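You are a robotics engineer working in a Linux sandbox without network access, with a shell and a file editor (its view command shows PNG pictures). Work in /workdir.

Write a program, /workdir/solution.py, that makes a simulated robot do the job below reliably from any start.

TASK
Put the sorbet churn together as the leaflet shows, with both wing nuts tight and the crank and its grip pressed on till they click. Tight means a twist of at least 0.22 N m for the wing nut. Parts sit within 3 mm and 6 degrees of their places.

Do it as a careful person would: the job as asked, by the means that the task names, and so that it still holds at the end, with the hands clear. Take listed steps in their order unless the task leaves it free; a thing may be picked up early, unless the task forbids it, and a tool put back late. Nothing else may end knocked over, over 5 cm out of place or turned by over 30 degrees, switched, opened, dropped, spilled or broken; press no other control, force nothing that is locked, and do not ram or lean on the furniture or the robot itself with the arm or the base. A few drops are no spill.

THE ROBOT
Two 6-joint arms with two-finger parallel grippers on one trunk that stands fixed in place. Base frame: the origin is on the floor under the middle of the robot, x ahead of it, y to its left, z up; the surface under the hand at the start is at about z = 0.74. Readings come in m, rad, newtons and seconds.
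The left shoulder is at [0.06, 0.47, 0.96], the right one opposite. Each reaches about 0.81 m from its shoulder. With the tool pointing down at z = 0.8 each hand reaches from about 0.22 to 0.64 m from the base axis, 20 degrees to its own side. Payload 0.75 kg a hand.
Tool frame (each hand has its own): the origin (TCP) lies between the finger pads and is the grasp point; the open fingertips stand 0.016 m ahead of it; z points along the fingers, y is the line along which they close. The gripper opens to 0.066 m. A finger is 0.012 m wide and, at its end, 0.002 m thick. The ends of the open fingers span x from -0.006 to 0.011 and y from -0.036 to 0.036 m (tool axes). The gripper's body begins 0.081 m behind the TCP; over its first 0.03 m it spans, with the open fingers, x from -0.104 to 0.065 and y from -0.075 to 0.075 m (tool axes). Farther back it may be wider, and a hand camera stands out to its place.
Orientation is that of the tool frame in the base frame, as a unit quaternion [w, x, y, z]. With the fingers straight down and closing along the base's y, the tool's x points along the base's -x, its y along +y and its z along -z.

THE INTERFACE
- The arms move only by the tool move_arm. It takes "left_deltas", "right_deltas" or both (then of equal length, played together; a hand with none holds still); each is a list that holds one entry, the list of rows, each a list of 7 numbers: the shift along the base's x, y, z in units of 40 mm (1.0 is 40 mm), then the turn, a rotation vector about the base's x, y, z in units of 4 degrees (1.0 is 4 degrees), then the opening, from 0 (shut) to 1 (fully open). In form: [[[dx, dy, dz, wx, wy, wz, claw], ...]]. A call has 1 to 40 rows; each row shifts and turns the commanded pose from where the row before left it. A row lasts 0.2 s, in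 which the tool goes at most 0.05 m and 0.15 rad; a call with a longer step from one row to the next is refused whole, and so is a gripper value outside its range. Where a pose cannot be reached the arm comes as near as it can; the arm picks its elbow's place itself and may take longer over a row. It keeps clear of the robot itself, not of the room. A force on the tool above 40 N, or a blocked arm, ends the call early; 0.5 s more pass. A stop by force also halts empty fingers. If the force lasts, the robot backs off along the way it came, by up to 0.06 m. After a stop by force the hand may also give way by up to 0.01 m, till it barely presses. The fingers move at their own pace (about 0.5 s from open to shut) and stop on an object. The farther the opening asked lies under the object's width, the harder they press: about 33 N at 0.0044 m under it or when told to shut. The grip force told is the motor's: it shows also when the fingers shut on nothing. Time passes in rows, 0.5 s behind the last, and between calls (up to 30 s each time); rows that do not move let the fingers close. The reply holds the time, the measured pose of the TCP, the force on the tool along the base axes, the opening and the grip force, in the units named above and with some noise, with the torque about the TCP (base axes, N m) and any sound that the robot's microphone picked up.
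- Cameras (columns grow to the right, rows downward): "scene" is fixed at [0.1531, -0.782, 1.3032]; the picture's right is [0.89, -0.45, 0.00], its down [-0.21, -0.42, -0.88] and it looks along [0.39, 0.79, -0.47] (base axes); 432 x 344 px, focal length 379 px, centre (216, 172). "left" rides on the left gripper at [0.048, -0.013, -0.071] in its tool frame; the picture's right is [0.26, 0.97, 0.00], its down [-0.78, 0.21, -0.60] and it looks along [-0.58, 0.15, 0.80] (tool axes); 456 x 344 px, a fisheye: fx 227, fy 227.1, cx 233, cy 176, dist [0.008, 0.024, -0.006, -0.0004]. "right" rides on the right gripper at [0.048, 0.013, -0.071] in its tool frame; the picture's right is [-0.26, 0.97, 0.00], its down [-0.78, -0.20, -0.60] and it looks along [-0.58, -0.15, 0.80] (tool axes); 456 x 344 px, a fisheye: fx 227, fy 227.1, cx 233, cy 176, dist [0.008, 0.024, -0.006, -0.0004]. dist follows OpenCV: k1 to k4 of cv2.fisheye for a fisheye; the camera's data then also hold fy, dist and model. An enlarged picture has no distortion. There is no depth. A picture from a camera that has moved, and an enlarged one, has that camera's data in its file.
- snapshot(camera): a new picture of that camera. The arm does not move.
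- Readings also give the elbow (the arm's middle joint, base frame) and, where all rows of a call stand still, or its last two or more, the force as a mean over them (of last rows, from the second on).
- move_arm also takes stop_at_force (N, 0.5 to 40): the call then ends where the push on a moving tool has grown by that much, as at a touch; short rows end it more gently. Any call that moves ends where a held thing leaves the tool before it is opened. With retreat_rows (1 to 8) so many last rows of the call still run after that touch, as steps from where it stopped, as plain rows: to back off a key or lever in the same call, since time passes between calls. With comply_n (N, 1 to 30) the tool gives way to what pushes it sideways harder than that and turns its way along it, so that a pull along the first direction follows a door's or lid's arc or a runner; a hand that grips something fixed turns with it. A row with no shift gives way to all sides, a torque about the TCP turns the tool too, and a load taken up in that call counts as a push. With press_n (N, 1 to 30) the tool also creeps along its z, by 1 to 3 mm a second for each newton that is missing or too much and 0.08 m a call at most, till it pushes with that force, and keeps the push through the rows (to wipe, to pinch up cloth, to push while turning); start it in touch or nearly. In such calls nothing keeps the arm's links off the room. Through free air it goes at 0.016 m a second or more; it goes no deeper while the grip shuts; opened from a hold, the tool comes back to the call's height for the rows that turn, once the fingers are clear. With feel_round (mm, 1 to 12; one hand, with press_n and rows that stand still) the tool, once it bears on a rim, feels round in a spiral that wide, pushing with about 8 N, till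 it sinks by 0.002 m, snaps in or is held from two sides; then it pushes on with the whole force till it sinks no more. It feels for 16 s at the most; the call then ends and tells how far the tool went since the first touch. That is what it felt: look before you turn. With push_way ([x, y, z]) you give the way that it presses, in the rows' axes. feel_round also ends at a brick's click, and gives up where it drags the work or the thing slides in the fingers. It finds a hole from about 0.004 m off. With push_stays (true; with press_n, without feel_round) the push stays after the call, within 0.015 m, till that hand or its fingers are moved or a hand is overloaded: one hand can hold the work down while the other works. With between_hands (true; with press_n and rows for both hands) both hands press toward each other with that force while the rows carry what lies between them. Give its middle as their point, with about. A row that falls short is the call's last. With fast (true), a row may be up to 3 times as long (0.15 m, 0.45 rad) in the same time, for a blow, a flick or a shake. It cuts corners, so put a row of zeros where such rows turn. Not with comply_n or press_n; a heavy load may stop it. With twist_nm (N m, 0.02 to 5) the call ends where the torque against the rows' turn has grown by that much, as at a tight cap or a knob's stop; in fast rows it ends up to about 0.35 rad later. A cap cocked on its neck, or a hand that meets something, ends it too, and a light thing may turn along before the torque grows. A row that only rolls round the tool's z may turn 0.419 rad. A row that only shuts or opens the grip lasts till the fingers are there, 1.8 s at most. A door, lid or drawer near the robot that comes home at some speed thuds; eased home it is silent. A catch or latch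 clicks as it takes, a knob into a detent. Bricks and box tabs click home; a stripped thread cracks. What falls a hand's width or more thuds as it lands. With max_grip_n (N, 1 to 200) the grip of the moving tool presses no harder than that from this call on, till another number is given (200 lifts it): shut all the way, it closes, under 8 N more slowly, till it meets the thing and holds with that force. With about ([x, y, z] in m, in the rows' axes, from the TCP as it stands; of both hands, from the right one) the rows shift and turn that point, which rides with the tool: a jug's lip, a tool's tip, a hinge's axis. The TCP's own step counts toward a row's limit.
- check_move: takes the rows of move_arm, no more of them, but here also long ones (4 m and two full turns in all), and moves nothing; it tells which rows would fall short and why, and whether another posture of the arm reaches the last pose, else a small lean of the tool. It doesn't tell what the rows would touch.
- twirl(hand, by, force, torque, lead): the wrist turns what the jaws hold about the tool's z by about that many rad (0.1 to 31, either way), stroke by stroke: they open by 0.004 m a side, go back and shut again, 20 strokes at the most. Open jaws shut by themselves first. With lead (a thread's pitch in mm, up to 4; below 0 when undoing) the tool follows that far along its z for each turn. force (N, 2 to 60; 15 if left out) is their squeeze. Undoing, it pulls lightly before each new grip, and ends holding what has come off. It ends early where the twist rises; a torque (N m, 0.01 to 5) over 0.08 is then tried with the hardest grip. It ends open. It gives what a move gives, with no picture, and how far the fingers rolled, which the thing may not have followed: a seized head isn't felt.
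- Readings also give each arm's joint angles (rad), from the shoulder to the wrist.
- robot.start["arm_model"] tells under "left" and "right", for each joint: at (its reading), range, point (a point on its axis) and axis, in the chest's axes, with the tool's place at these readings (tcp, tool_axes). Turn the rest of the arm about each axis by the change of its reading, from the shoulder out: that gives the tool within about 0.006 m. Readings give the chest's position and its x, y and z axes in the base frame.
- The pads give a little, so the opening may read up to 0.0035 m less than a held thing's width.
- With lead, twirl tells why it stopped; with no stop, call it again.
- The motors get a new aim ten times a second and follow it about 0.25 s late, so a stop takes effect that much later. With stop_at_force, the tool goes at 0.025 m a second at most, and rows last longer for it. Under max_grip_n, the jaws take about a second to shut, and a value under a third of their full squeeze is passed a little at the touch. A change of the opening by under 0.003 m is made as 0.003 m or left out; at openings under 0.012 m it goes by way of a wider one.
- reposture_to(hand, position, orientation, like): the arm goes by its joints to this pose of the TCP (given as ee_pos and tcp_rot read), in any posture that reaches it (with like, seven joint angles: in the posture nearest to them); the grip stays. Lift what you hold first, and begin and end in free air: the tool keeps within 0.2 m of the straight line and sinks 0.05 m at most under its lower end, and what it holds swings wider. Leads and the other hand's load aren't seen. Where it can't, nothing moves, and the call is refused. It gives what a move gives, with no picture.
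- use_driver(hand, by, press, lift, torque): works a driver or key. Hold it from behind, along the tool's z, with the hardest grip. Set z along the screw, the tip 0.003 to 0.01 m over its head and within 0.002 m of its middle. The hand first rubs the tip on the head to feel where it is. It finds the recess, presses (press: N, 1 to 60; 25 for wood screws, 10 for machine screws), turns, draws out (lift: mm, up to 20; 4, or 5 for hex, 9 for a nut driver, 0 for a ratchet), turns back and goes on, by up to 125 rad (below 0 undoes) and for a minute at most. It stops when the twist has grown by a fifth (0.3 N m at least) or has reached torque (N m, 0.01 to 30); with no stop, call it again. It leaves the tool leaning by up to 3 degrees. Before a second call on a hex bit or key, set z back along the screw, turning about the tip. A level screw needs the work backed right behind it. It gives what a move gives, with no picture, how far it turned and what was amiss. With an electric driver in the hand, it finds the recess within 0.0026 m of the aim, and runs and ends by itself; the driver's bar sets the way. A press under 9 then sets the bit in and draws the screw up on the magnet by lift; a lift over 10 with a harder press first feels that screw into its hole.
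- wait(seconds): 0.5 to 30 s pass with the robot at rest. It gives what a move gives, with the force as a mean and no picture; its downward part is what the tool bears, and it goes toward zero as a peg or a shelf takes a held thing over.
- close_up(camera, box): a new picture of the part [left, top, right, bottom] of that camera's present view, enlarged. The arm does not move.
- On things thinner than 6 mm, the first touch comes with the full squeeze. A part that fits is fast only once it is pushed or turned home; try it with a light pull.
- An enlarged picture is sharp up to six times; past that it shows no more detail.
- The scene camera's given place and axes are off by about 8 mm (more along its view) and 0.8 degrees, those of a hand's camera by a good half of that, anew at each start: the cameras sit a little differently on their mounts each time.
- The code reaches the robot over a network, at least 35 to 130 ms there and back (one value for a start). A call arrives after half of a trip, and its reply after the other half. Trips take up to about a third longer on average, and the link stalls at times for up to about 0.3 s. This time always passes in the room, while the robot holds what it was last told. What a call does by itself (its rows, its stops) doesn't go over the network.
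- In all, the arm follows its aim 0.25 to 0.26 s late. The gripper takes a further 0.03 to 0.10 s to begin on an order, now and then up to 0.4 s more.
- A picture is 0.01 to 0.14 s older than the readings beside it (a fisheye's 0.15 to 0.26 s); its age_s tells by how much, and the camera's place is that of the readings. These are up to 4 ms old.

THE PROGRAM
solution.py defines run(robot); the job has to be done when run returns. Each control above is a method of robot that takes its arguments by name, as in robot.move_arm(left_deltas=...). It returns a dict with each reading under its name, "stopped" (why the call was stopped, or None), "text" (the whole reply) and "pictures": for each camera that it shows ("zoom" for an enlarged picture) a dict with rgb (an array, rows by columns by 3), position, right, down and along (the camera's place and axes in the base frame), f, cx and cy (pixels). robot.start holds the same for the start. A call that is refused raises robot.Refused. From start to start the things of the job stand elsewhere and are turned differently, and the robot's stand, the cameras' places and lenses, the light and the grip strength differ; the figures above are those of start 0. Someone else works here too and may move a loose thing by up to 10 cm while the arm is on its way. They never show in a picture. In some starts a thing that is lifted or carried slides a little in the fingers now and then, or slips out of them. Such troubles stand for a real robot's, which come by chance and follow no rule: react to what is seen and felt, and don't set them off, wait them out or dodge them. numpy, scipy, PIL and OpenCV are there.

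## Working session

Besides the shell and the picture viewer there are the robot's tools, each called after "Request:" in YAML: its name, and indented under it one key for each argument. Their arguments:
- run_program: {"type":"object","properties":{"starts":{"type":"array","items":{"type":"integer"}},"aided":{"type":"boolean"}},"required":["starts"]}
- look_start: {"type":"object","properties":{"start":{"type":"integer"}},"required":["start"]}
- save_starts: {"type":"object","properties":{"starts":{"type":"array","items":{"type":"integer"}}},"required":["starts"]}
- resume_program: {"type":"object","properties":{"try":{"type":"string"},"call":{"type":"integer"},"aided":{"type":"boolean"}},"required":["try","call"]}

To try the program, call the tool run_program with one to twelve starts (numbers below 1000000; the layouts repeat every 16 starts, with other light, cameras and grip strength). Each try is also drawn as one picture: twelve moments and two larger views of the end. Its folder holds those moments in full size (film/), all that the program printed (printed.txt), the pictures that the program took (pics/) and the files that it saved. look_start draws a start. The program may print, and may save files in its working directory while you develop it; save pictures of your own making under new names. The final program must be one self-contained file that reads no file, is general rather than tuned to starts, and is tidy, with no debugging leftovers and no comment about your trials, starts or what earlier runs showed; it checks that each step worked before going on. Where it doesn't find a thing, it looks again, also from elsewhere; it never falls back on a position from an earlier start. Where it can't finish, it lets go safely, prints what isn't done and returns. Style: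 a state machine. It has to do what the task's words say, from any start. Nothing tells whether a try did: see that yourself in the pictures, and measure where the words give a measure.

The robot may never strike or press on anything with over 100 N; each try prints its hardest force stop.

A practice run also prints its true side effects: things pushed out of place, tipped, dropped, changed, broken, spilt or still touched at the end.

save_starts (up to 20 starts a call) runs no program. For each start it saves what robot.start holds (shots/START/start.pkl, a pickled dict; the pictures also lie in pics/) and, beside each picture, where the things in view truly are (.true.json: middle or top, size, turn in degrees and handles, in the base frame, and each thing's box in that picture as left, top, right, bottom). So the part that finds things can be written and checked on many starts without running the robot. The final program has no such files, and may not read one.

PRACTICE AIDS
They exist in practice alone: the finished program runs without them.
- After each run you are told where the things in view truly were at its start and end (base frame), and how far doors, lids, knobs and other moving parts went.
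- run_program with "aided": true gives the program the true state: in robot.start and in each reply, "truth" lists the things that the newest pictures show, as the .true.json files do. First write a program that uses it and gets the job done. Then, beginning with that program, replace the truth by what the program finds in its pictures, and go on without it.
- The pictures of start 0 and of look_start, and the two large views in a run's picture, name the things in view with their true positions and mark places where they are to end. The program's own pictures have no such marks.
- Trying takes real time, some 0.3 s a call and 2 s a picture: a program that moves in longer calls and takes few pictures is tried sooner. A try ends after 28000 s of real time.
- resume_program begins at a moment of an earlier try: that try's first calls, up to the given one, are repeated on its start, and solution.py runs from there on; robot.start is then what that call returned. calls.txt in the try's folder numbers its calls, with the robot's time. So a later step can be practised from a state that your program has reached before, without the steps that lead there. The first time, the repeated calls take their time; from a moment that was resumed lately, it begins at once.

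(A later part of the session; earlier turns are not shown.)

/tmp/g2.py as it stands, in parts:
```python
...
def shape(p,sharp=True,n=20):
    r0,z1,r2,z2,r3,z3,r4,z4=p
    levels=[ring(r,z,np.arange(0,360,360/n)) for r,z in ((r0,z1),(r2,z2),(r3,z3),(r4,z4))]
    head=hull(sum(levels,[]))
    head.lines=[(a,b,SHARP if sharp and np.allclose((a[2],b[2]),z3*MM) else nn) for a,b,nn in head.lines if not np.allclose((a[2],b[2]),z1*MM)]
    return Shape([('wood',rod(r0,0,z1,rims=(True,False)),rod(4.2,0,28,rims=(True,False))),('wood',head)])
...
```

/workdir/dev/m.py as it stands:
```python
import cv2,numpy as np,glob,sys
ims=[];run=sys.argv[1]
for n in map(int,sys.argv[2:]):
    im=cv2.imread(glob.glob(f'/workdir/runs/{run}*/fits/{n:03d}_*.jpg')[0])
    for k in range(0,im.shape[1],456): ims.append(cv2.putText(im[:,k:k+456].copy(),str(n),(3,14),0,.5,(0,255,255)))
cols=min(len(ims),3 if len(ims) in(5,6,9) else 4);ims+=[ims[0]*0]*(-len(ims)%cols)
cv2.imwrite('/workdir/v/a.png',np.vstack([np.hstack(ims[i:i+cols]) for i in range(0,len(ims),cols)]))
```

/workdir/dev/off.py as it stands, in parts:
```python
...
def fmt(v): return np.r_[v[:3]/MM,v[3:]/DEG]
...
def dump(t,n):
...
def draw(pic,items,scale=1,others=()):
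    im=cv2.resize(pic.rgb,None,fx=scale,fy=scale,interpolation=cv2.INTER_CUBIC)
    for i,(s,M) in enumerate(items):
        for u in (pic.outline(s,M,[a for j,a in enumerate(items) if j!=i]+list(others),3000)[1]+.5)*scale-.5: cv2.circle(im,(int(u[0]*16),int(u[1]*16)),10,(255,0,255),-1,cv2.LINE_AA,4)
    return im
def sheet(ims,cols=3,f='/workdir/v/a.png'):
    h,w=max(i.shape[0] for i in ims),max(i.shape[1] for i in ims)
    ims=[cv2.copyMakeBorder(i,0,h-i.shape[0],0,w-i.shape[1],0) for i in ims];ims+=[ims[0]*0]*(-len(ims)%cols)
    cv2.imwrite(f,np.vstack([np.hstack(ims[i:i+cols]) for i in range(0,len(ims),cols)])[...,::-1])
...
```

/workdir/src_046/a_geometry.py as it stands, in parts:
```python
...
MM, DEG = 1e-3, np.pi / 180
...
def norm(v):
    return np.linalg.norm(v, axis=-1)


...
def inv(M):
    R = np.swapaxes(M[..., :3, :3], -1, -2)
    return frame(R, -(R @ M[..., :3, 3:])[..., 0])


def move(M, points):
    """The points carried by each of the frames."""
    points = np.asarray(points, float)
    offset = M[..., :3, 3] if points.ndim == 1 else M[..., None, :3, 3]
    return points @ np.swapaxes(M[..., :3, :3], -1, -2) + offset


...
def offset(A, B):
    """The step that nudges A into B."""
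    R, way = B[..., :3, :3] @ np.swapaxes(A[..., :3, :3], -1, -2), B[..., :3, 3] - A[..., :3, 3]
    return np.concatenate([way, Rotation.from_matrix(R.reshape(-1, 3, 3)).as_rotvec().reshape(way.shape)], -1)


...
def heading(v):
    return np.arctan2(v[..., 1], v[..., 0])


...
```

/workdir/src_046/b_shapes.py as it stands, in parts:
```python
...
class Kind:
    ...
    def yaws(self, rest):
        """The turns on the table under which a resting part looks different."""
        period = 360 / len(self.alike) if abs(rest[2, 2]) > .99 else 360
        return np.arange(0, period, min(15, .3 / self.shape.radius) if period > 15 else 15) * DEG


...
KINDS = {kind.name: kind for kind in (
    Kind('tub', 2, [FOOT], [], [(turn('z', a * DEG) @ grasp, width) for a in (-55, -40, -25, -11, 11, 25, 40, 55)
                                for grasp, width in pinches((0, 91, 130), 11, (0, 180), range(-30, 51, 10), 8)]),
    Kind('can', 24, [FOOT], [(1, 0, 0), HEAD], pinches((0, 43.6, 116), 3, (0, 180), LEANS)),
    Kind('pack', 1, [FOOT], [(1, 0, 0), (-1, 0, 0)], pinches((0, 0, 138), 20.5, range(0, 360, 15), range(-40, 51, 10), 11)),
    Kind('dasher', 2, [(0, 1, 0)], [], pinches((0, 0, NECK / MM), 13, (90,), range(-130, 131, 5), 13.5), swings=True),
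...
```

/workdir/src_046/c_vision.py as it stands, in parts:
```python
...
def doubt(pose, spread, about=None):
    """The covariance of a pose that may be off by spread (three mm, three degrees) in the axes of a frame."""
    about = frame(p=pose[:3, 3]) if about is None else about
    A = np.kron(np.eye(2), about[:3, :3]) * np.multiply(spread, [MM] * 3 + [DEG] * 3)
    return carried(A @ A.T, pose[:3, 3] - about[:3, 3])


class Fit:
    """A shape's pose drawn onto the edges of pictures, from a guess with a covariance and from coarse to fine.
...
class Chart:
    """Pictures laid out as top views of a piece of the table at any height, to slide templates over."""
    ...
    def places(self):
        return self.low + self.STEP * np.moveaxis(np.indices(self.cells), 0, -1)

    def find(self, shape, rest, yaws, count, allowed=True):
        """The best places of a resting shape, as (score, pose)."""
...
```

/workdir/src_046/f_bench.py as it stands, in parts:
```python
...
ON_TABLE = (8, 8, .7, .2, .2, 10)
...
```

View /workdir/v/a.png

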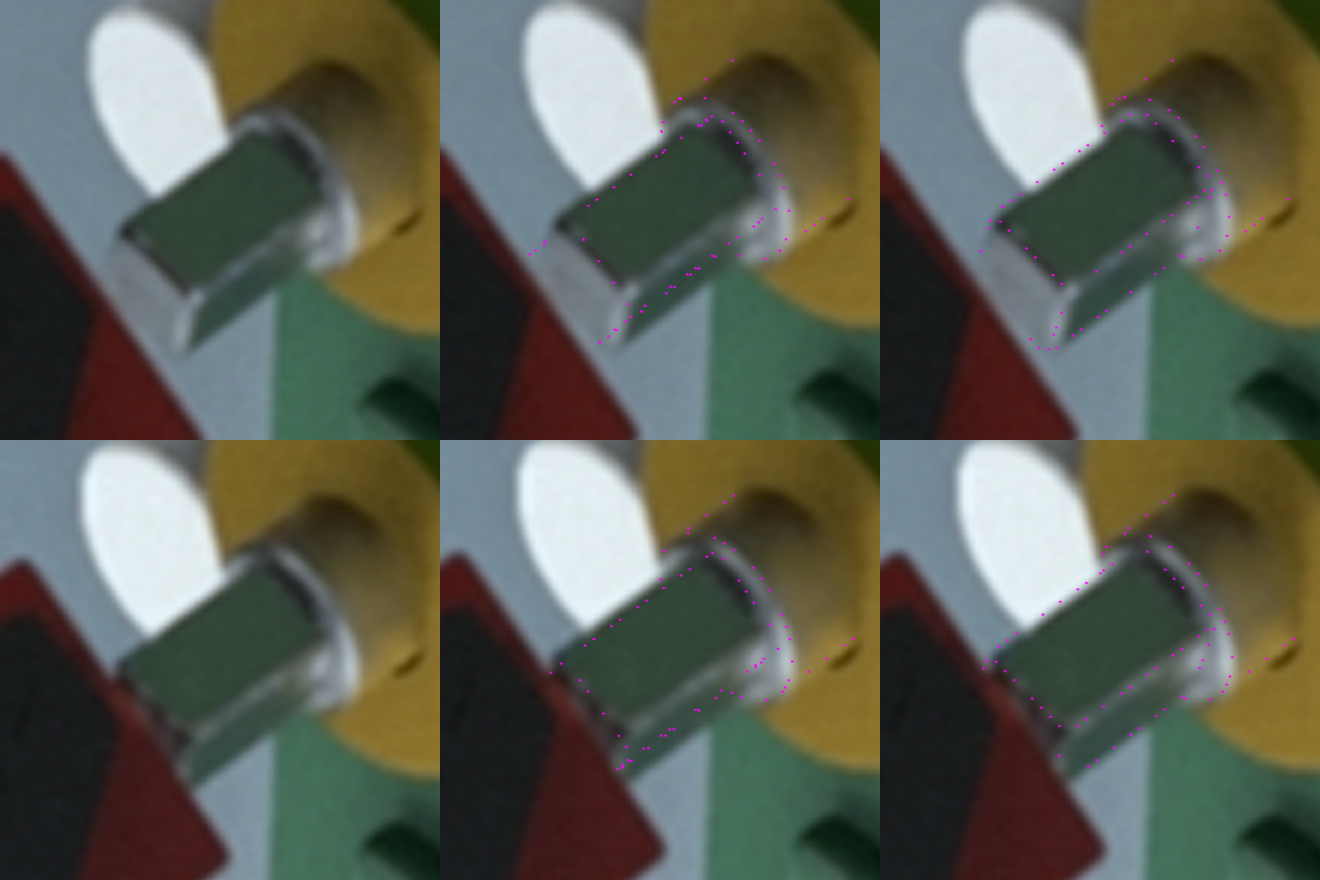

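```bash
cd /workdir; grep -h 'slipped out' runs/04[2-6]*/log.txt | sort | uniq -c; grep -c . runs/046_start66/log.txt; sed -n 745,900p runs/046_start66/log.txt | grep -v '^     miss' | cut -c1-175 | grep -vE 'q0\.[01]' | head -90
```

```text
      1   TROUBLE draw_tub the tub has slipped out of the fingers
      1   TROUBLE insert the can has slipped out of the fingers
      1   TROUBLE insert the pack has slipped out of the fingers
      1   TROUBLE pick the bridge has slipped out of the fingers
      3   TROUBLE pick the can has slipped out of the fingers
      2   TROUBLE pick the crank has slipped out of the fingers
      2   TROUBLE pick the dasher has slipped out of the fingers
      2   TROUBLE pick the lid has slipped out of the fingers
     11   TROUBLE pick the pack has slipped out of the fingers
      1   TROUBLE recover the bridge has slipped out of the fingers
1002
== choose #406 cpu107
== choose #406 cpu107
== pick pack right cost0.7 lean20/20 [ 572.2 -440.1]->[434.6 -77.4] #406 cpu107
#407 t569 move r  n14 d[ 231.6 -342.9  -91.3] p[ 547.2 -437.2  942.1] F[16.2, 1.8, -0.9] T-0.08 q0.33 gap36.0 
  fit342 #409 pack q0.51 d[ 0.9 -0.6 -0.5 -0.2 -0.1 -0.4] sd[0.1 0.1 0.3 0.1 0.1 0.1] at[ 573.1 -440.7  736.8] y-59.1
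#410 t571 move r  n2 d[ 25.4  -3.3 -31.1] p[ 568.2 -439.3  917.8] F[-12.5, -0.5, -0.2] T-0.06 q0.36 gap36.0 
#411 t572 move r  n1 d[ -2.   -2.  -16.6] p[ 571.2 -441.2  907.2] F[2.3, -0.1, 5.2] T-0.07 q0.36 gap36.0 
#412 t573 move r  n1 d[ -1.6   2.5 -13. ] p[ 569.2 -442.2  894.4] F[2.4, 0.6, 4.3] T-0.05 q0.38 gap36.0 
#413 t574 move r  n1 d[ 0.6  1.5 -7.3] p[ 569.7 -441.8  887.6] F[2.6, 0.1, 5.6] T-0.02 q0.38 gap36.0 
#414 t575 move r  n1 d[0. 0. 0.] p[ 569.9 -441.7  887.2] F[1.9, -0.1, 5.8] T-0.08 q0.38 gap20.4 
#415 t577 move r  n6 d[ 4.   0.8 74.5] p[ 571.2 -440.1  941.8] F[2.9, -0.3, 0.7] T-0.01 q0.35 gap0.0 ['stopped in row 6 (right hand): the held thing left the tool; the command
  TROUBLE pick the pack has slipped out of the fingers
== recover #415 cpu108
#416 t578 move r  n1 d[0. 0. 0.] p[ 571.1 -440.1  941.7] F[2.6, 0.0, 1.4] T-0.02 q0.35 gap36.0 
#417 t580 move r  n6 d[-1.3  0.3 55. ] p[ 570.4 -440.5  984.7] F[0.9, 0.5, -7.8] T0.05 q0.32 gap36.0 
#419 t587 move r  n9 d[-8.  48.5 -3.3] p[ 562.8 -390.7  994.8] F[-17.4, -1.0, -4.2] T-0.08 q0.91 gap36.0 
#422 t590 move r  n2 d[-17.7 -51.8  41.3] p[ 546.5 -443.1 1022.9] F[0.6, -0.8, -7.3] T-0.07 q0.95 gap36.0 
#425 t593 move r  n7 d[ 37.6  62.2 -41.7] p[ 581.8 -383.4  994.4] F[-17.0, -1.2, -4.6] T-0.01 q0.53 gap36.0 
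  fit344 #427 pack q0.41 d[ 3.1 -4.4 -1.9  0.1  0.  -0.7] sd[0.4 0.3 0.6 0.2 0.2 0.3] at[ 638.4 -548.4  753.8] y-57.6
  fit346 #427 pack q0.32 d[ 1.3 -3.3 -1.1 -0.1 -0.1 -0.1] sd[0.5 0.4 0.6 0.2 0.2 0.4] at[ 638.5 -547.3  762.2] y128.9
  TROUBLE recover the pack is not where it was
== choose #427 cpu112
== pick pack left cost1.7 lean30/30 [327.5 174.9]->[358.9 -18.2] #427 cpu115
#428 t606 move l  n25 d[ 137.9 -467.5 -210.4] p[336.4 209.3 935.6] F[1.6, 1.1, 5.0] T-0.2 q-1.58 gap37.0 
  fit348 #430 pack q0.56 d[ 0.3 -1.5  0.8 -1.  -0.  -0.5] sd[0.1 0.1 0.2 0.1 0.1 0.1] at[327.7 173.5 739.9] y45.1
#431 t609 move l  n2 d[ -4.3 -27.6 -10.1] p[331.3 180.8 924.8] F[1.2, 0.0, 4.6] T-0.25 q-1.60 gap37.0 
#432 t610 move l  n2 d[  2.3   2.3 -16.4] p[334.  182.3 909.4] F[1.3, -0.7, 4.7] T-0.18 q-1.65 gap37.0 
#433 t610 move l  n1 d[ -3.2  -2.  -12. ] p[331.7 181.4 897.1] F[1.9, 0.1, 5.7] T-0.23 q-1.68 gap37.0 
#434 t611 move l  n1 d[ 1.7  1.1 -6.8] p[331.6 181.  890.6] F[1.3, -0.8, 5.2] T-0.18 q-1.70 gap37.0 
#435 t612 move l  n1 d[ 1.8  1.2 -0.3] p[332.9 182.4 889.2] F[2.3, -0.8, 2.2] T-0.1 q-1.69 gap37.0 
#436 t613 move l  n1 d[0. 0. 0.] p[333.1 182.5 889.1] F[1.5, 0.7, 3.5] T-0.2 q-1.69 gap20.2 
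#437 t615 move l  n6 d[ 2.8 -3.2 69.7] p[333.4 182.2 943.6] F[0.8, -2.0, -10.4] T0.24 q-1.55 gap20.2 
  fit349 #439 pack q0.48 d[-0.  -0.6  0.4 -0.1 -0.  -0.2] sd[0.1 0.1 0.2 0.1 0.1 0.2] at[329.2 173.1 794.7] y45.2
== insert #439 cpu116
#440 t619 move r  n10 d[-244.2   16.3  133.9] p[ 344.1 -366.  1129.6] F[11.6, -0.8, 2.5] T-0.31 q-0.30 gap36.0 
  fit350 #443 whole q0.53 d[ 0.2 -2.1 -0.8  0.2  0.   0.2] sd[0.3 0.7 0.4 0.1 0.1 0.1] at[367.4 -87.8 738.9] y-37.8
  fit351 #445 whole q0.51 d[-0.1 -1.3  0.7 -0.3 -0.1 -0.1] sd[0.4 0.4 0.3 0.2 0.2 0.2] at[367.1 -87.  740.4] y-38.1
  fit352 #445 pack q0.45 d[-0.6  0.2  0.3  0.5  0.7  0.1] sd[0.2 0.1 0.2 0.1 0.1 0.2] at[360.6 -18.7 896.9] y97.3
  fit353 #448 whole q0.55 d[ 0.7 -2.3 -0.9  0.2  0.   0.2] sd[0.3 0.7 0.4 0.1 0.1 0.1] at[367.8 -87.9 738.8] y-37.8
  fit354 #450 whole q0.50 d[ 0.2 -0.9  0.5 -0.2 -0.  -0.2] sd[0.4 0.4 0.3 0.2 0.2 0.2] at[367.3 -86.5 740.2] y-38.2
  fit355 #450 pack q0.48 d[-0.5  1.2 -0.3  0.6  0.2  0.2] sd[0.2 0.1 0.2 0.1 0.1 0.2] at[357.5 -17.5 895.8] y97.1
  fit356 #453 whole q0.53 d[ 1.  -2.7 -1.1  0.1  0.   0.1] sd[0.3 0.7 0.4 0.1 0.1 0.1] at[368.2 -88.4 738.7] y-37.9
  fit357 #455 whole q0.52 d[-0.5 -0.7  0.4 -0.1  0.1 -0.3] sd[0.3 0.4 0.3 0.2 0.1 0.2] at[366.6 -86.4 740.2] y-38.3
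  fit358 #455 pack q0.47 d[-0.  -0.4  0.2 -0.  -0.2  0.2] sd[0.2 0.1 0.2 0.1 0.1 0.2] at[359.4 -18.8 893.3] y97.1
#462 t641 move l  n5 d[  4.9   2.4 -37.1] p[356.3  -7.6 924.8] F[1.1, -1.2, 2.9] T0.01 q0.20 gap20.2 
#463 t642 move l  n1 d[ -1.1  -2.  -11.1] p[358.1  -7.7 914.6] F[1.1, -0.5, 2.0] T0.04 q0.20 gap20.2 
#464 t642 move l  n1 d[-2.1 -1.5 -6.4] p[355.9  -9.7 907.4] F[1.5, -2.0, 2.9] T0.0 q0.20 gap20.2 
  fit359 #465 whole q0.53 d[ 1.5 -2.4 -2.   0.2  0.1  0.1] sd[0.2 0.5 0.3 0.1 0.1 0.1] at[368.6 -88.1 737.7] y-37.9
  fit360 #467 whole q0.45 d[ 0.3 -0.6 -0.3 -0.1 -0.   0.3] sd[0.3 0.4 0.2 0.1 0.1 0.1] at[367.4 -86.2 739.4] y-37.7
  fit361 #467 pack q0.46 d[-1.   1.  -0.7 -0.2  0.3 -0.7] sd[0.4 0.5 0.1 0.2 0.2 0.3] at[356.9 -17.  759.6] y96.2
#468 t645 move l  n1 d[ 2.5 -2.4  4.8] p[356.2  -9.6 906.9] F[-5.1, 8.9, -1.8] T0.06 q0.23 gap20.2 
#469 t646 move l  n1 d[2.1 0.8 1.5] p[356.3 -10.  907.7] F[-6.1, 12.2, -2.9] T-0.03 q0.23 gap20.2 
#470 t647 move l  n1 d[-0.1 -1.   1.2] p[357.   -9.8 908.1] F[-5.1, 9.2, -1.8] T0.02 q0.23 gap20.2 
== let_go #470 cpu120
#471 t648 move l  n1 d[0. 0. 0.] p[358.2 -11.2 911.1] F[-4.8, 9.4, -1.9] T0.0 q0.23 gap36.0 
#472 t650 move l  n6 d[-0.6 -0.9 75.3] p[358.6 -13.7 972.2] F[1.6, -2.6, -8.3] T0.01 q0.20 gap36.0 
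#473 t651 move l  n1 d[0. 0. 0.] p[358.7 -13.5 973.3] F[0.3, -2.2, -6.5] T0.0 q0.20 gap66.0 
== check #473 cpu120
  fit362 #474 whole q0.54 d[ 1.7 -2.3 -2.5  0.2  0.1  0.2] sd[0.2 0.4 0.3 0.1 0.1 0.1] at[368.8 -88.  737.2] y-37.8
  fit363 #476 whole q0.54 d[ 0.  -0.7  0.3  0.   0.1  0.2] sd[0.2 0.2 0.1 0.1 0.1 0.1] at[367.2 -86.3 740.1] y-37.8
  fit364 #476 pack q0.47 d[ 0.4 -0.8 -3.   0.   0.  -0.4] sd[0.2 0.1 0.1 0.  0.  0.2] at[359.2 -18.2 757.4] y96.6
  fit365 #476 pack q0.47 d[ 0.3 -0.  -0.3  0.   0.  -0.5] sd[0.2 0.1 0.1 0.  0.  0.2] at[359.2 -18.2 757.4] y96.5
  CLOSE miss[ 0.3  0.  -0.3  0.   0.  -0.4]
#477 t655 move l  n9 d[-33.4 188.2 150.1] p[ 330.1  170.1 1138.8] F[9.0, -7.0, 3.7] T0.2 q-0.61 gap66.0 
#478 t658 move r  n12 d[ 29.9 306.9 -97. ] p[ 368.3  -60.5 1030.8] F[-12.0, -11.5, -4.0] T0.15 q1.14 gap36.0 
  fit366 #480 whole q0.55 d[ 0.7 -0.6  0.9  0.1  0.3  0.1] sd[0.3 0.3 0.2 0.1 0.1 0.1] at[367.8 -86.3 740.7] y-37.9
  fit367 #482 whole q0.53 d[ 0.2 -0.6  0.6 -0.1  0.1  0.1] sd[0.2 0.3 0.3 0.1 0.1 0.1] at[367.3 -86.3 740.3] y-37.9
  fit368 #482 pack q0.49 d[ 0.5 -0.5 -2.9 -0.  -0.  -0.2] sd[0.2 0.1 0.2 0.  0.  0.2] at[359.3 -17.9 757.5] y96.8
  fit369 #482 pack q0.49 d[ 0.5  0.3 -0.2 -0.  -0.  -0.3] sd[0.2 0.1 0.2 0.  0.  0.2] at[359.4 -17.9 757.5] y96.7
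  CHECK pack miss[ 0.4  0.3 -0.2 -0.  -0.  -0.2] mid[359.9 -22.6 831.7] tub[367.2 -85.7] y-38.0 truth[('pack', [0.362, -0.024, 0.832], -173.0, 0)][('tub', [0.369, -0.086, 0.83
== choose #482 cpu122
== choose #482 cpu122
== pick pack right cost3.9 lean41/50 [ 638.4 -548.4]->[434.6 -77.4] #482 cpu124
#483 t671 move r  n29 d[ 175.5 -337.8 -231.8] p[ 543.6 -394.4  804.7] F[1.9, 2.2, 4.2] T-0.33 q-1.26 gap36.0 
  fit370 #485 pack q0.37 d[ 0.4 -0.6 -1.1 -1.1 -1.3 -0.8] sd[0.2 0.1 0.3 0.2 0.2 0.1] at[ 638.8 -549.   752.7] y-46.1
#486 t674 move r  n5 d[ 28.1 -27.5 -12.2] p[ 567.8 -424.5  789.3] F[-9.3, -2.5, 4.3] T-0.29 q-1.18 gap36.0 
#487 t675 move r  n2 d[ -0.1   3.1 -16.6] p[ 567.3 -424.7  772.8] F[-10.8, -2.6, 5.8] T-0.33 q-1.15 gap36.0 
#488 t676 move r  n1 d[  0.8   0.3 -11. ] p[ 567.8 -424.   761.8] F[-9.7, -2.9, 5.4] T-0.31 q-1.13 gap36.0 
#489 t676 move r  n1 d[ 0.5 -1.8 -7. ] p[ 570.3 -422.5  755.8] F[-5.7, -1.4, 5.4] T-0.22 q-1.11 gap36.0 
#490 t677 move r  n1 d[-2.9 -2.  -1. ] p[ 567.8 -422.8  754.1] F[-8.0, -2.8, 3.7] T0.31 q-1.12 gap36.0 
#491 t678 move r  n1 d[ 0.7 -1.4  1. ] p[ 567.5 -424.7  754.7] F[-8.9, -4.2, 4.2] T0.1 q-1.13 gap36.0 
#492 t679 move r  n1 d[0. 0. 0.] p[ 567.8 -424.8  754.9] F[-10.1, -3.1, 4.9] T0.17 q-1.13 gap0.0 
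  TROUBLE pick the fingers did not get the pack
== recover #492 cpu125
#493 t680 move r  n1 d[0. 0. 0.] p[ 567.9 -424.8  754.9] F[-10.1, -3.9, 4.9] T0.22 q-1.12 gap36.0 
#494 t682 move r  n6 d[ 1.3  1.  68. ] p[ 569.9 -424.1  810. ] F[11.1, 3.6, -7.8] T0.27 q-1.23 gap36.0 
== choose #494 cpu125
== pick pack right cost6.0 lean42/50 [ 638.8 -549. ]->[434.6 -77.4] #494 cpu127
#495 t685 move r  n2 d[-24.5  32.4 -30.3] p[ 549.5 -391.3  795.9] F[2.0, 0.6, 3.2] T0.02 q-1.13 gap36.0 
  fit371 #497 pack q0.33 d[ 0.8  0.8 -0.3  0.8  0.5  0.8] sd[0.2 0.2 0.3 0.2 0.2 0.1] at[ 639.6 -548.2  752.3] y-37.5
```

```bash
cd /workdir; grep -E 'fit34[3-7] ' runs/046_start66/log.txt | cut -c1-150; python3 dev/m.py 046_start66 342 343 344 345 346 347 370 371
```

```text
  fit343 #427 pack q0.13 d[ 1.4 -2.4 -0.2 -0.   0.1 -2.5] sd[0.7 0.8 0.7 0.2 0.2 0.8] at[ 607.3 -451.2  739.8] y37.5
  fit344 #427 pack q0.41 d[ 3.1 -4.4 -1.9  0.1  0.  -0.7] sd[0.4 0.3 0.6 0.2 0.2 0.3] at[ 638.4 -548.4  753.8] y-57.6
  fit345 #427 pack q0.16 d[ 3.8 -2.8 -0.1  0.  -0.  -0.6] sd[0.9 1.1 0.7 0.2 0.2 0.6] at[ 565.1 -418.5  755.5] y118.8
  fit346 #427 pack q0.32 d[ 1.3 -3.3 -1.1 -0.1 -0.1 -0.1] sd[0.5 0.4 0.6 0.2 0.2 0.4] at[ 638.5 -547.3  762.2] y128.9
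  fit347 #427 pack q0.10 d[-2.1  1.4 -0.3  0.   0.   0.3] sd[1.2 1.  0.7 0.2 0.2 0.9] at[ 561.3 -414.2  763. ] y-47.5
```

View /workdir/v/a.png

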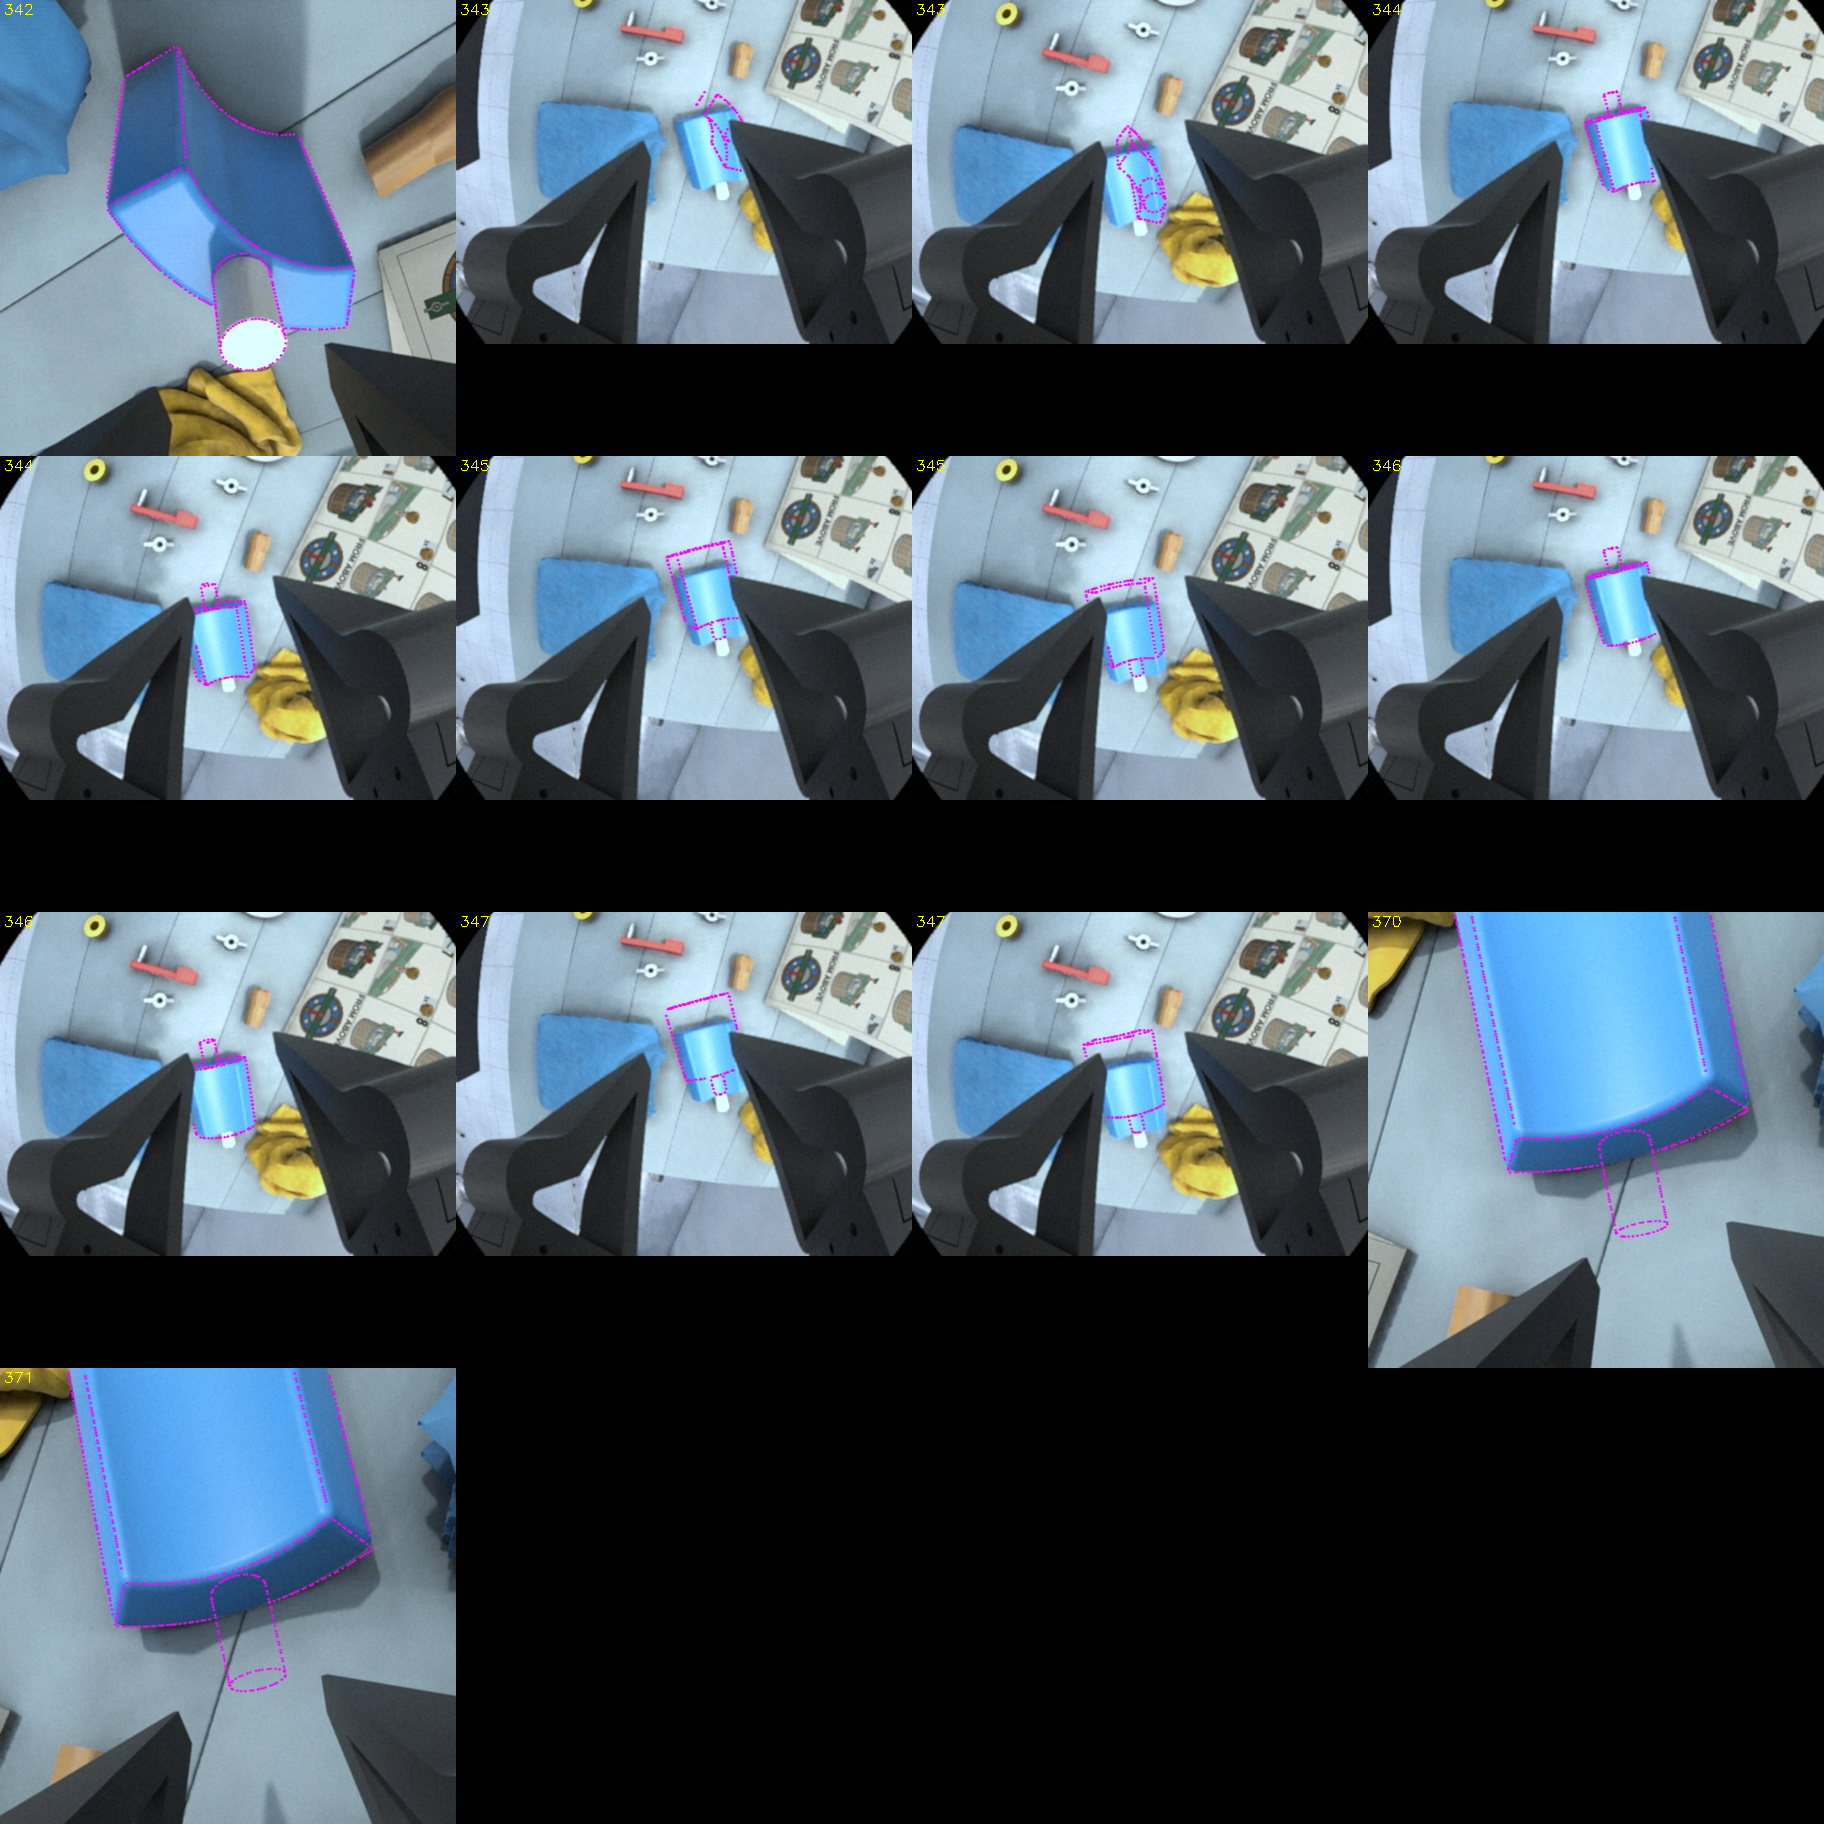

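```bash
cd /workdir; grep -E '^== pick pack' runs/0[34]*/log.txt | awk '{split($6,a,"/"); sub("lean","",a[1]); if (a[1]-a[2]>3 || a[2]-a[1]>3) print}' | cut -c1-150 | head -30; grep -l 'pack has slipped' runs/0[34]*/log.txt | tr '\n' ' '; ls runs | grep -c '^04[2-6]'; sed -n 215,250p src/c_vision.py; cat dev/sim.py dev/e3.py; cat dev/ed.py
```

```text
runs/042_start20/log.txt:== pick pack left cost8.5 lean41/50 [285.7  51.8]->[446.7  50. ] #499 cpu82
runs/046_start66/log.txt:== pick pack right cost3.9 lean41/50 [ 638.4 -548.4]->[434.6 -77.4] #482 cpu124
runs/046_start66/log.txt:== pick pack right cost6.0 lean42/50 [ 638.8 -549. ]->[434.6 -77.4] #494 cpu127
runs/046_start66/log.txt:== pick pack right cost7.9 lean41/50 [ 639.6 -548.2]->[434.6 -77.4] #504 cpu143
runs/046_start66/log.txt:== pick pack right cost10.0 lean42/50 [ 639.3 -548.6]->[434.6 -77.4] #515 cpu157
runs/046_start66/log.txt:== pick pack right cost12.0 lean42/50 [ 639.6 -548.6]->[434.6 -77.4] #528 cpu171
runs/046_start66/log.txt:== pick pack right cost14.0 lean43/50 [ 639.3 -548.8]->[434.6 -77.4] #538 cpu188
runs/046_start66/log.txt:== pick pack right cost15.9 lean41/50 [ 639.6 -548.5]->[434.6 -77.4] #549 cpu204
runs/042_start19/log.txt runs/042_start20/log.txt runs/042_start26/log.txt runs/042_start28/log.txt runs/042_start30/log.txt runs/045_start48/log.txt runs/045_start63/log.txt runs/046_start66/log.txt runs/046_start67/log.txt runs/046_start74/log.txt 52
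        own, direction, _, _ = shape.edges(eye)
        points, direction = move(rest, own), direction @ rest[:3, :3].T
        k = np.flatnonzero((shape.strike(eye, own)[0] == 1) & (abs(direction[:, 2]) < .5))
        k = k[np.argsort(-points[k, 2].round(3), kind='stable')]
        angle = heading(direction) + np.pi / 2
        cells = np.c_[points[k, :2] // (1.2 * self.STEP), np.round(2 * angle[k] / np.pi) % 2]
        k = np.sort(k[np.unique(cells, axis=0, return_index=True)[1]])
        k = k[::1 + len(k) // 90]
        tops, colours = shape.from_above(rest, shape.radius / 14)
        bright = np.flatnonzero(colours < COLOURS.index('metal'))
        bright = bright[::1 + len(bright) // 40]
        return points[k], angle[k], tops[bright], colours[bright]

    def match(self, cells, yaw, edges, normals, tops, colours):
        """How well a template, turned by yaw, fits at each of the cells (flat indices)."""
        def under(points):
            steps = (move(turn('z', yaw), points) / (self.STEP, self.STEP, self.LEVEL)).round().astype(int)
            return [(level, cells + (i * self.cells[1] + j)) for i, j, level in steps]

        score = sum(np.float32(w) * self.layer(level, channel).take(at, mode='clip')
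                    for (level, at), a in zip(under(edges), 2 * (normals + yaw))
                    for channel, w in ((-1, np.cos(a)), (-2, np.sin(a)))) / len(edges)
        if len(tops):
            shares = (self.layer(level, c).take(at, mode='clip') for (level, at), c in zip(under(tops), colours))
            score = (score + .2) * (.2 + .8 * sum(shares) / len(tops))
        return score

    def places(self):
        return self.low + self.STEP * np.moveaxis(np.indices(self.cells), 0, -1)

    def find(self, shape, rest, yaws, count, allowed=True):
        """The best places of a resting shape, as (score, pose)."""
        template = self.template(shape, rest)
        sparse = [column[::1 + len(column) // n] for column, n in zip(template, (14, 14, 8, 8))]
        lattice = np.flatnonzero((np.indices(self.cells) % 2 == 0).all(0) & allowed)
        around = (np.arange(-1, 2)[:, None] * self.cells[1] + np.arange(-1, 2)).ravel()
# planning-only simulation on the 16 layouts
exec(open('/workdir/dev/off.py').read())
import json,time,traceback
TN={'churn tub':'tub','churn can':'can','cold pack':'pack','dasher':'dasher','can lid':'lid','churn bridge':'bridge','brass bush':'bush','wing nut':'nut','crank':'crank','crank grip':'grip'}
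def things(s):
    D={}
    for c in('scene','left','right'):
        for t in json.load(open(f'/workdir/shots/{s}/pics/000_{c}.true.json'))['things']: D[t['name']+str(t['centre'])]=t
    return list(D.values())
class Rb:
    def __init__(s,n): s.start=pickle.load(open(f'/workdir/shots/{n}/start.pkl','rb'))
def play(s,aims,**o): s.aim=aims[-1];s.read=aims[-1] if not s.load or s.load.part.name!='tub' else aims[-1]; s.gap=s.claw*OPEN if s.claw else s.want;s.force=np.zeros(3);return {'stopped':None,'text':''}
Arm.play=play
Arm.follow=lambda s,path,speed,**o: s.play(s.reading(path[-1:]))
Arm.is_free=lambda s:None
Arm.spin=lambda s,a:None
_take=Handler.take
def take(s,arm,part,grasp,width): arm.want=width;_take(s,arm,part,grasp,width)
Handler.take=take
Handler.sight=lambda *a,**k:None
Handler.feel=lambda *a,**k:None
Churn.gauge_load=lambda *a,**k:True
def draw_(s,hand,grasp,poses):
    arm=s.use(hand);s.take(arm,s.tub,grasp,.011);arm.play(poses[-1:]@grasp);s.release(arm);s.tub.put(poses[-1]);s.aim(arm,s.tub.middle,.3,np.array([-.4,-.4*SIDE[hand],1]));LOG.append(f'draw{hand[0]}{len(poses)}e{inverse(hand,poses@grasp)[:,2].min():.2f}')
Handler.draw=draw_
def build(n,rng):
    job=Job(Rb(n));b=job.churn
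    for t in things(n):
        nm=TN.get(t['name'])
        if not nm: continue
        K=KINDS[nm];y=t['yaw']*DEG;rest=K.usual[0]
        if nm=='crank': rest=K.usual[rng.integers(1,3)] if t['tilt']>45 else K.usual[0]
        if nm=='pack': y-=np.pi/2
        if nm=='dasher': y+=-np.pi/2-heading(rest[:,2])
        if nm in('grip','crank'): y=rng.uniform(0,7)
        P=turn('z',y)@rest;m=move(P,K.shape.middle);P=shift(t['centre'][0]-m[0],t['centre'][1]-m[1],TABLE)@P
        [p for p in b.named(nm) if p.pose is None][0].put(P)
    fp=np.concatenate([p.skin for p in b.standing()]);b.front=min(fp[:,0].min()-.02,.335);x,y=np.moveaxis(Room.PLACES,-1,0)
    far=max(fp[fp[:,1]<-.03,0].max()+.02,b.front+.42)
    un=np.uint8(((abs(x-b.front-.2)<.115)&(abs(y-min(-.555,fp[:,1].min()-.125))<.1))|((x>far)&(abs(y+.2)<.24))|(x>b.front+.56)|(y<-.72))
    b.ground=b.with_robot(TABLE-.002+un*np.minimum(.02+1.6*cv2.distanceTransform(un,cv2.DIST_L2,3)*Room.STEP,.27))
    b.bare=(un==0)&(x>b.front)&(y<fp[:,1].max()+.02)
    for p in b.missing(): p.fitted=True;p.put(shift(5,5,0))
    b.parts=[p for p in b.parts if not p.fitted]
    b.surveyed=True;job.state='choose';return job
def SQ(c,P): return min((frame(turn('z',heading(c.tub.pose[:,0])+a)[:3,:3],P[:3,3]) for a in both(np.pi/2)),key=lambda M:norm(move(M,(PIN,0,0))-SHOULDER['right']))
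def let_go(s):
    arm=s.churn.arms[s.move.hand];s.churn.release(arm);s.move.part.put(s.move.pose);s.move.part.fitted=True;s.move.part.name=='crank' and s.move.part.put(SQ(s.churn,s.move.part.pose));return 'choose'
def ins(s):
    arm=s.churn.arms[s.move.hand];c=s.churn;s.move=s.move._replace(pose=c.choose_seat(arm));c.hover(arm,raised(s.move.pose@inv(arm.load.pose),SEATS[s.move.part.name].entry*MM+CLEAR));arm.line(s.move.pose@inv(arm.load.pose));return let_go(s)
Job.insert=ins
if __name__=='__main__':
  for n in ([int(a) for a in sys.argv[1:]] or range(16)):
    job=build(n%16,np.random.default_rng(n));LOG=[];t=time.process_time()
    try:
        for _ in range(150):
            if job.state=='finish': break
            if job.state=='pick':
                m=job.move;LOG.append(f"{m.part.name[:2]}{m.hand[0].upper()}{slant(-(m.part.pose@m.grasp)[:3,2])/DEG:.0f}{'>' if m.is_goal else '_'}{slant(-(m.pose@m.grasp)[:3,2])/DEG:.0f}")
            job.state=getattr(job,job.state)()
    except Exception as e:
        LOG.append('!!'+job.state+' '+repr(e))
        if not isinstance(e,Trouble): traceback.print_exc()
    print(n,f'{time.process_time()-t:.0f}s',' '.join(LOG),flush=True)
#HOOK
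def run(robot):
    robot,job=begin(robot)
    job=job or Job(robot)
    cfg=dict(globals());cfg['stop']=lambda job: sum(job.mishaps.values())>20
    b=job.churn
    try:
        cfg.get('prep',lambda job:0)(job)
        while job.state:
            m=job.move
            checkpoint(job,job.state+(f' {m.part.name} {m.hand} cost{m.cost:.1f} lean{slant(-(m.part.pose@m.grasp)[:3,2])/DEG:.0f}/{slant(-(m.pose@m.grasp)[:3,2])/DEG:.0f} {m.part.pose[:2,3]/MM}->{m.pose[:2,3]/MM}' if job.state=='pick' else ''))
            if cfg['stop'](job): break
            job.step()
    except Exception as e:
        import traceback;L(traceback.format_exc());print('CRASH',job.state,repr(e),[(f.name,f.lineno) for f in traceback.extract_tb(e.__traceback__)][-3:])
    if 'after' in cfg:
        try: cfg['after'](job,robot)
        except Exception as e:
            import traceback;L(traceback.format_exc());print('CRASH after',repr(e))
    if b.bare is not None: showmap(b)
def sub(f,a,b,n=1):
    f=f if '/' in f else [x for x in __import__('glob').glob('/workdir/src/*.py') if x.split('/')[-1][0]==f][0]
    s=open(f).read(); assert a in s,(f,a); open(f,'w').write(s.replace(a,b,n))
def between(f,a,b,new):
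    f=[x for x in __import__('glob').glob('/workdir/src/*.py') if x.split('/')[-1][0]==f][0]
    s=open(f).read(); i=s.index(a); j=s.index(b,i+1) if b else len(s); open(f,'w').write(s[:i]+new+s[j:])
```

```bash
cd /workdir; sed -n 250,266p src/c_vision.py; cat > v/t.py <<'E'
exec(open('/workdir/dev/off.py').read())
name,guess,cov,pose,pics,others=dump('046_start66',344)
kind=KINDS['pack'];size=kind.shape.radius;place=move(guess,kind.shape.middle);print(size,place,len(pics))
chart=Chart(pics,place[:2]-size-.04,place[:2]+size+.04);away=norm(chart.places()-place[:2])
ims=[]
for rest in kind.rests[1:]:
    for sc,pose in chart.find(kind.shape,rest,kind.yaws(rest),1,away<.03):
        yaw=heading((pose@inv(rest))[:,0])
        for s2,g in [(sc,pose)]+chart.find(kind.shape,rest,np.array([yaw+np.pi]),1,away<.55*size):
            f=Fit(kind.shape,g,doubt(g,ON_TABLE),pics,others);print(f'{s2:.3f} {f.quality:.2f}',f.pose[:3,3]/MM,f.pose[:3,2],fmt(offset(g,f.pose)))
            ims.append(draw(pics[1],[(kind.shape,f.pose)],3)[350:850,400:900])
sheet(ims,4)
E
python3 v/t.py; sed -n '/pick pack left cost8.5/,/== let_go/p' runs/042_start20/log.txt | grep -E 'pack q|TROUBLE|==' | cut -c1-140 | head -20
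```

```text
        around = (np.arange(-1, 2)[:, None] * self.cells[1] + np.arange(-1, 2)).ravel()
        best, turned, found = np.full(self.cells, -9, np.float32), np.zeros(self.cells, np.float32), []
        for yaw in yaws if len(lattice) else ():
            likely = lattice[np.argsort(-self.match(lattice, yaw, *sparse))[:600]]
            cells = np.unique(likely[:, None] + around).clip(0, best.size - 1)
            score = self.match(cells, yaw, *template)
            better = score > best.flat[cells]
            best.flat[cells[better]], turned.flat[cells[better]] = score[better], yaw
        while len(found) < count and best.max() > 0:
            cell = np.unravel_index(best.argmax(), best.shape)
            found.append((best[cell], shift(*self.low + self.STEP * np.array(cell), TABLE) @ turn('z', turned[cell]) @ rest))
            cv2.circle(best, (int(cell[1]), int(cell[0])), int(min(.6 * shape.radius, .025) / self.STEP), -9, -1)
        return found

    def front(self, nearest):
        """Where the table begins: the last long straight edge between the robot and the nearest thing on it."""
        x, y = np.moveaxis(self.places(), -1, 0)
0.09002705764704048 [ 0.6 -0.5  0.8] 2
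0.650 0.51 [ 581.9 -448.2  754.5] [ 0.5 -0.9 -0. ] [ 4.6 -4.6 -1.1  0.2  0.  -0.3]
0.578 0.41 [ 638.4 -548.4  753.8] [-0.5  0.9 -0. ] [ 3.3 -2.4 -1.8  0.1  0.  -0.7]
0.672 0.37 [ 582.  -447.7  762.1] [ 0.5 -0.9 -0. ] [ 4.8 -4.2 -1.2  0.   0.  -0.7]
0.579 0.31 [ 638.4 -547.4  762.2] [-0.5  0.9 -0. ] [ 1.2 -1.4 -1.2 -0.1 -0.1 -0.2]
== pick pack left cost8.5 lean41/50 [285.7  51.8]->[446.7  50. ] #499 cpu82
  fit375 #502 pack q0.41 n426 d[ 0.9 -0.3  1.7 -0.8  0.9  0.7] sd[0.2 0.1 0.3 0.2 0.2 0.1] at[286.6  51.4 756. ] y-138.7
  fit376 #511 pack q0.47 n281 d[ 2.3 -0.5  4.5 -1.6 -0.1  1.3] sd[0.2 0.2 0.5 0.3 0.3 0.2] at[289.   53.1 812. ] y-117.3
== set_down #511 cpu83
  fit377 #514 pack q0.38 n270 d[-0.3 -0.2 -1.  -0.4  0.5 -0.1] sd[0.6 0.3 0.1 0.2 0.3 0.4] at[447.   47.8 789.3] y-1.1
  fit378 #514 pack q0.38 n268 d[-12.   -0.3  -1.1  -0.4   5.4   0. ] sd[0.6 0.3 0.1 0.2 0.3 0.4] at[447.2  47.9 789.3] y-1.1
  fit379 #514 pack q0.38 n272 d[11.7 -0.1 -2.  -0.4 -4.5 -0.3] sd[0.6 0.3 0.1 0.2 0.3 0.4] at[447.2  47.9 789.2] y-1.2
  fit380 #514 pack q0.38 n269 d[-23.6  -0.2  -2.3  -0.3  10.4   0.2] sd[0.5 0.3 0.1 0.2 0.3 0.4] at[447.4  48.  789.2] y-1.0
  fit381 #514 pack q0.38 n266 d[23.3  0.  -4.  -0.3 -9.4 -0.4] sd[0.6 0.3 0.1 0.2 0.3 0.4] at[447.   47.9 789.2] y-1.2
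  fit382 #514 pack q0.39 n270 d[-35.1  -0.1  -4.5  -0.3  15.3   0.4] sd[0.5 0.3 0.1 0.2 0.3 0.3] at[447.6  48.  789.2] y-0.9
  fit383 #514 pack q0.37 n260 d[ 34.5   0.2  -7.   -0.3 -14.2  -0.6] sd[0.6 0.3 0.1 0.2 0.3 0.4] at[446.7  48.  789.2] y-1.3
  fit384 #514 pack q0.35 n284 d[-42.    1.2  -7.9   0.3  17.2   1.1] sd[0.6 0.3 0.1 0.2 0.3 0.3] at[452.2  49.3 789. ] y-0.4
  fit385 #514 pack q0.36 n272 d[ 45.3   0.8 -11.1   0.2 -18.9  -0.3] sd[0.6 0.3 0.1 0.2 0.3 0.4] at[446.3  48.4 789. ] y-0.9
  fit386 #514 pack q0.14 n305 d[-20.5  -0.7  -7.6  -2.1   9.6   4.8] sd[1.7 0.6 0.6 0.3 0.8 0.5] at[484.9  47.4 793.4] y3.8
  fit387 #514 pack q0.10 n263 d[22.9 -3.9 -7.7  0.2 -9.   2.5] sd[1.1 0.6 0.4 0.4 0.5 0.9] at[413.1  43.6 797.3] y2.0
  fit388 #514 pack q0.13 n279 d[-12.2  -6.6  -5.   -2.    5.2  -0.5] sd[0.8 0.5 0.6 0.3 0.4 0.4] at[503.9  41.5 801.2] y-1.3
  fit389 #514 pack q0.10 n230 d[ 2.8  0.3 -3.   0.7 -0.6  0.7] sd[2.5 1.  1.  0.5 1.  1.1] at[382.6  47.6 807.9] y0.6
  fit390 #514 pack q0.10 n291 d[-11.5  -6.9  -5.9  -2.5   5.1  -0.7] sd[1.4 0.8 1.  0.4 0.8 0.5] at[514.8  41.1 806.3] y-1.1
  fit391 #514 pack q0.09 n221 d[ 6.5 -1.  -7.2  0.7 -3.3  1.3] sd[2.4 1.1 1.1 0.6 1.  1.2] at[376.5  46.2 810.5] y1.3
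  fit392 #521 pack q0.48 n295 d[ 4.4  0.8  0.5  0.3 -0.5  1.6] sd[0.4 0.3 0.1 0.2 0.2 0.2] at[451.1  50.8 740.5] y1.6
```

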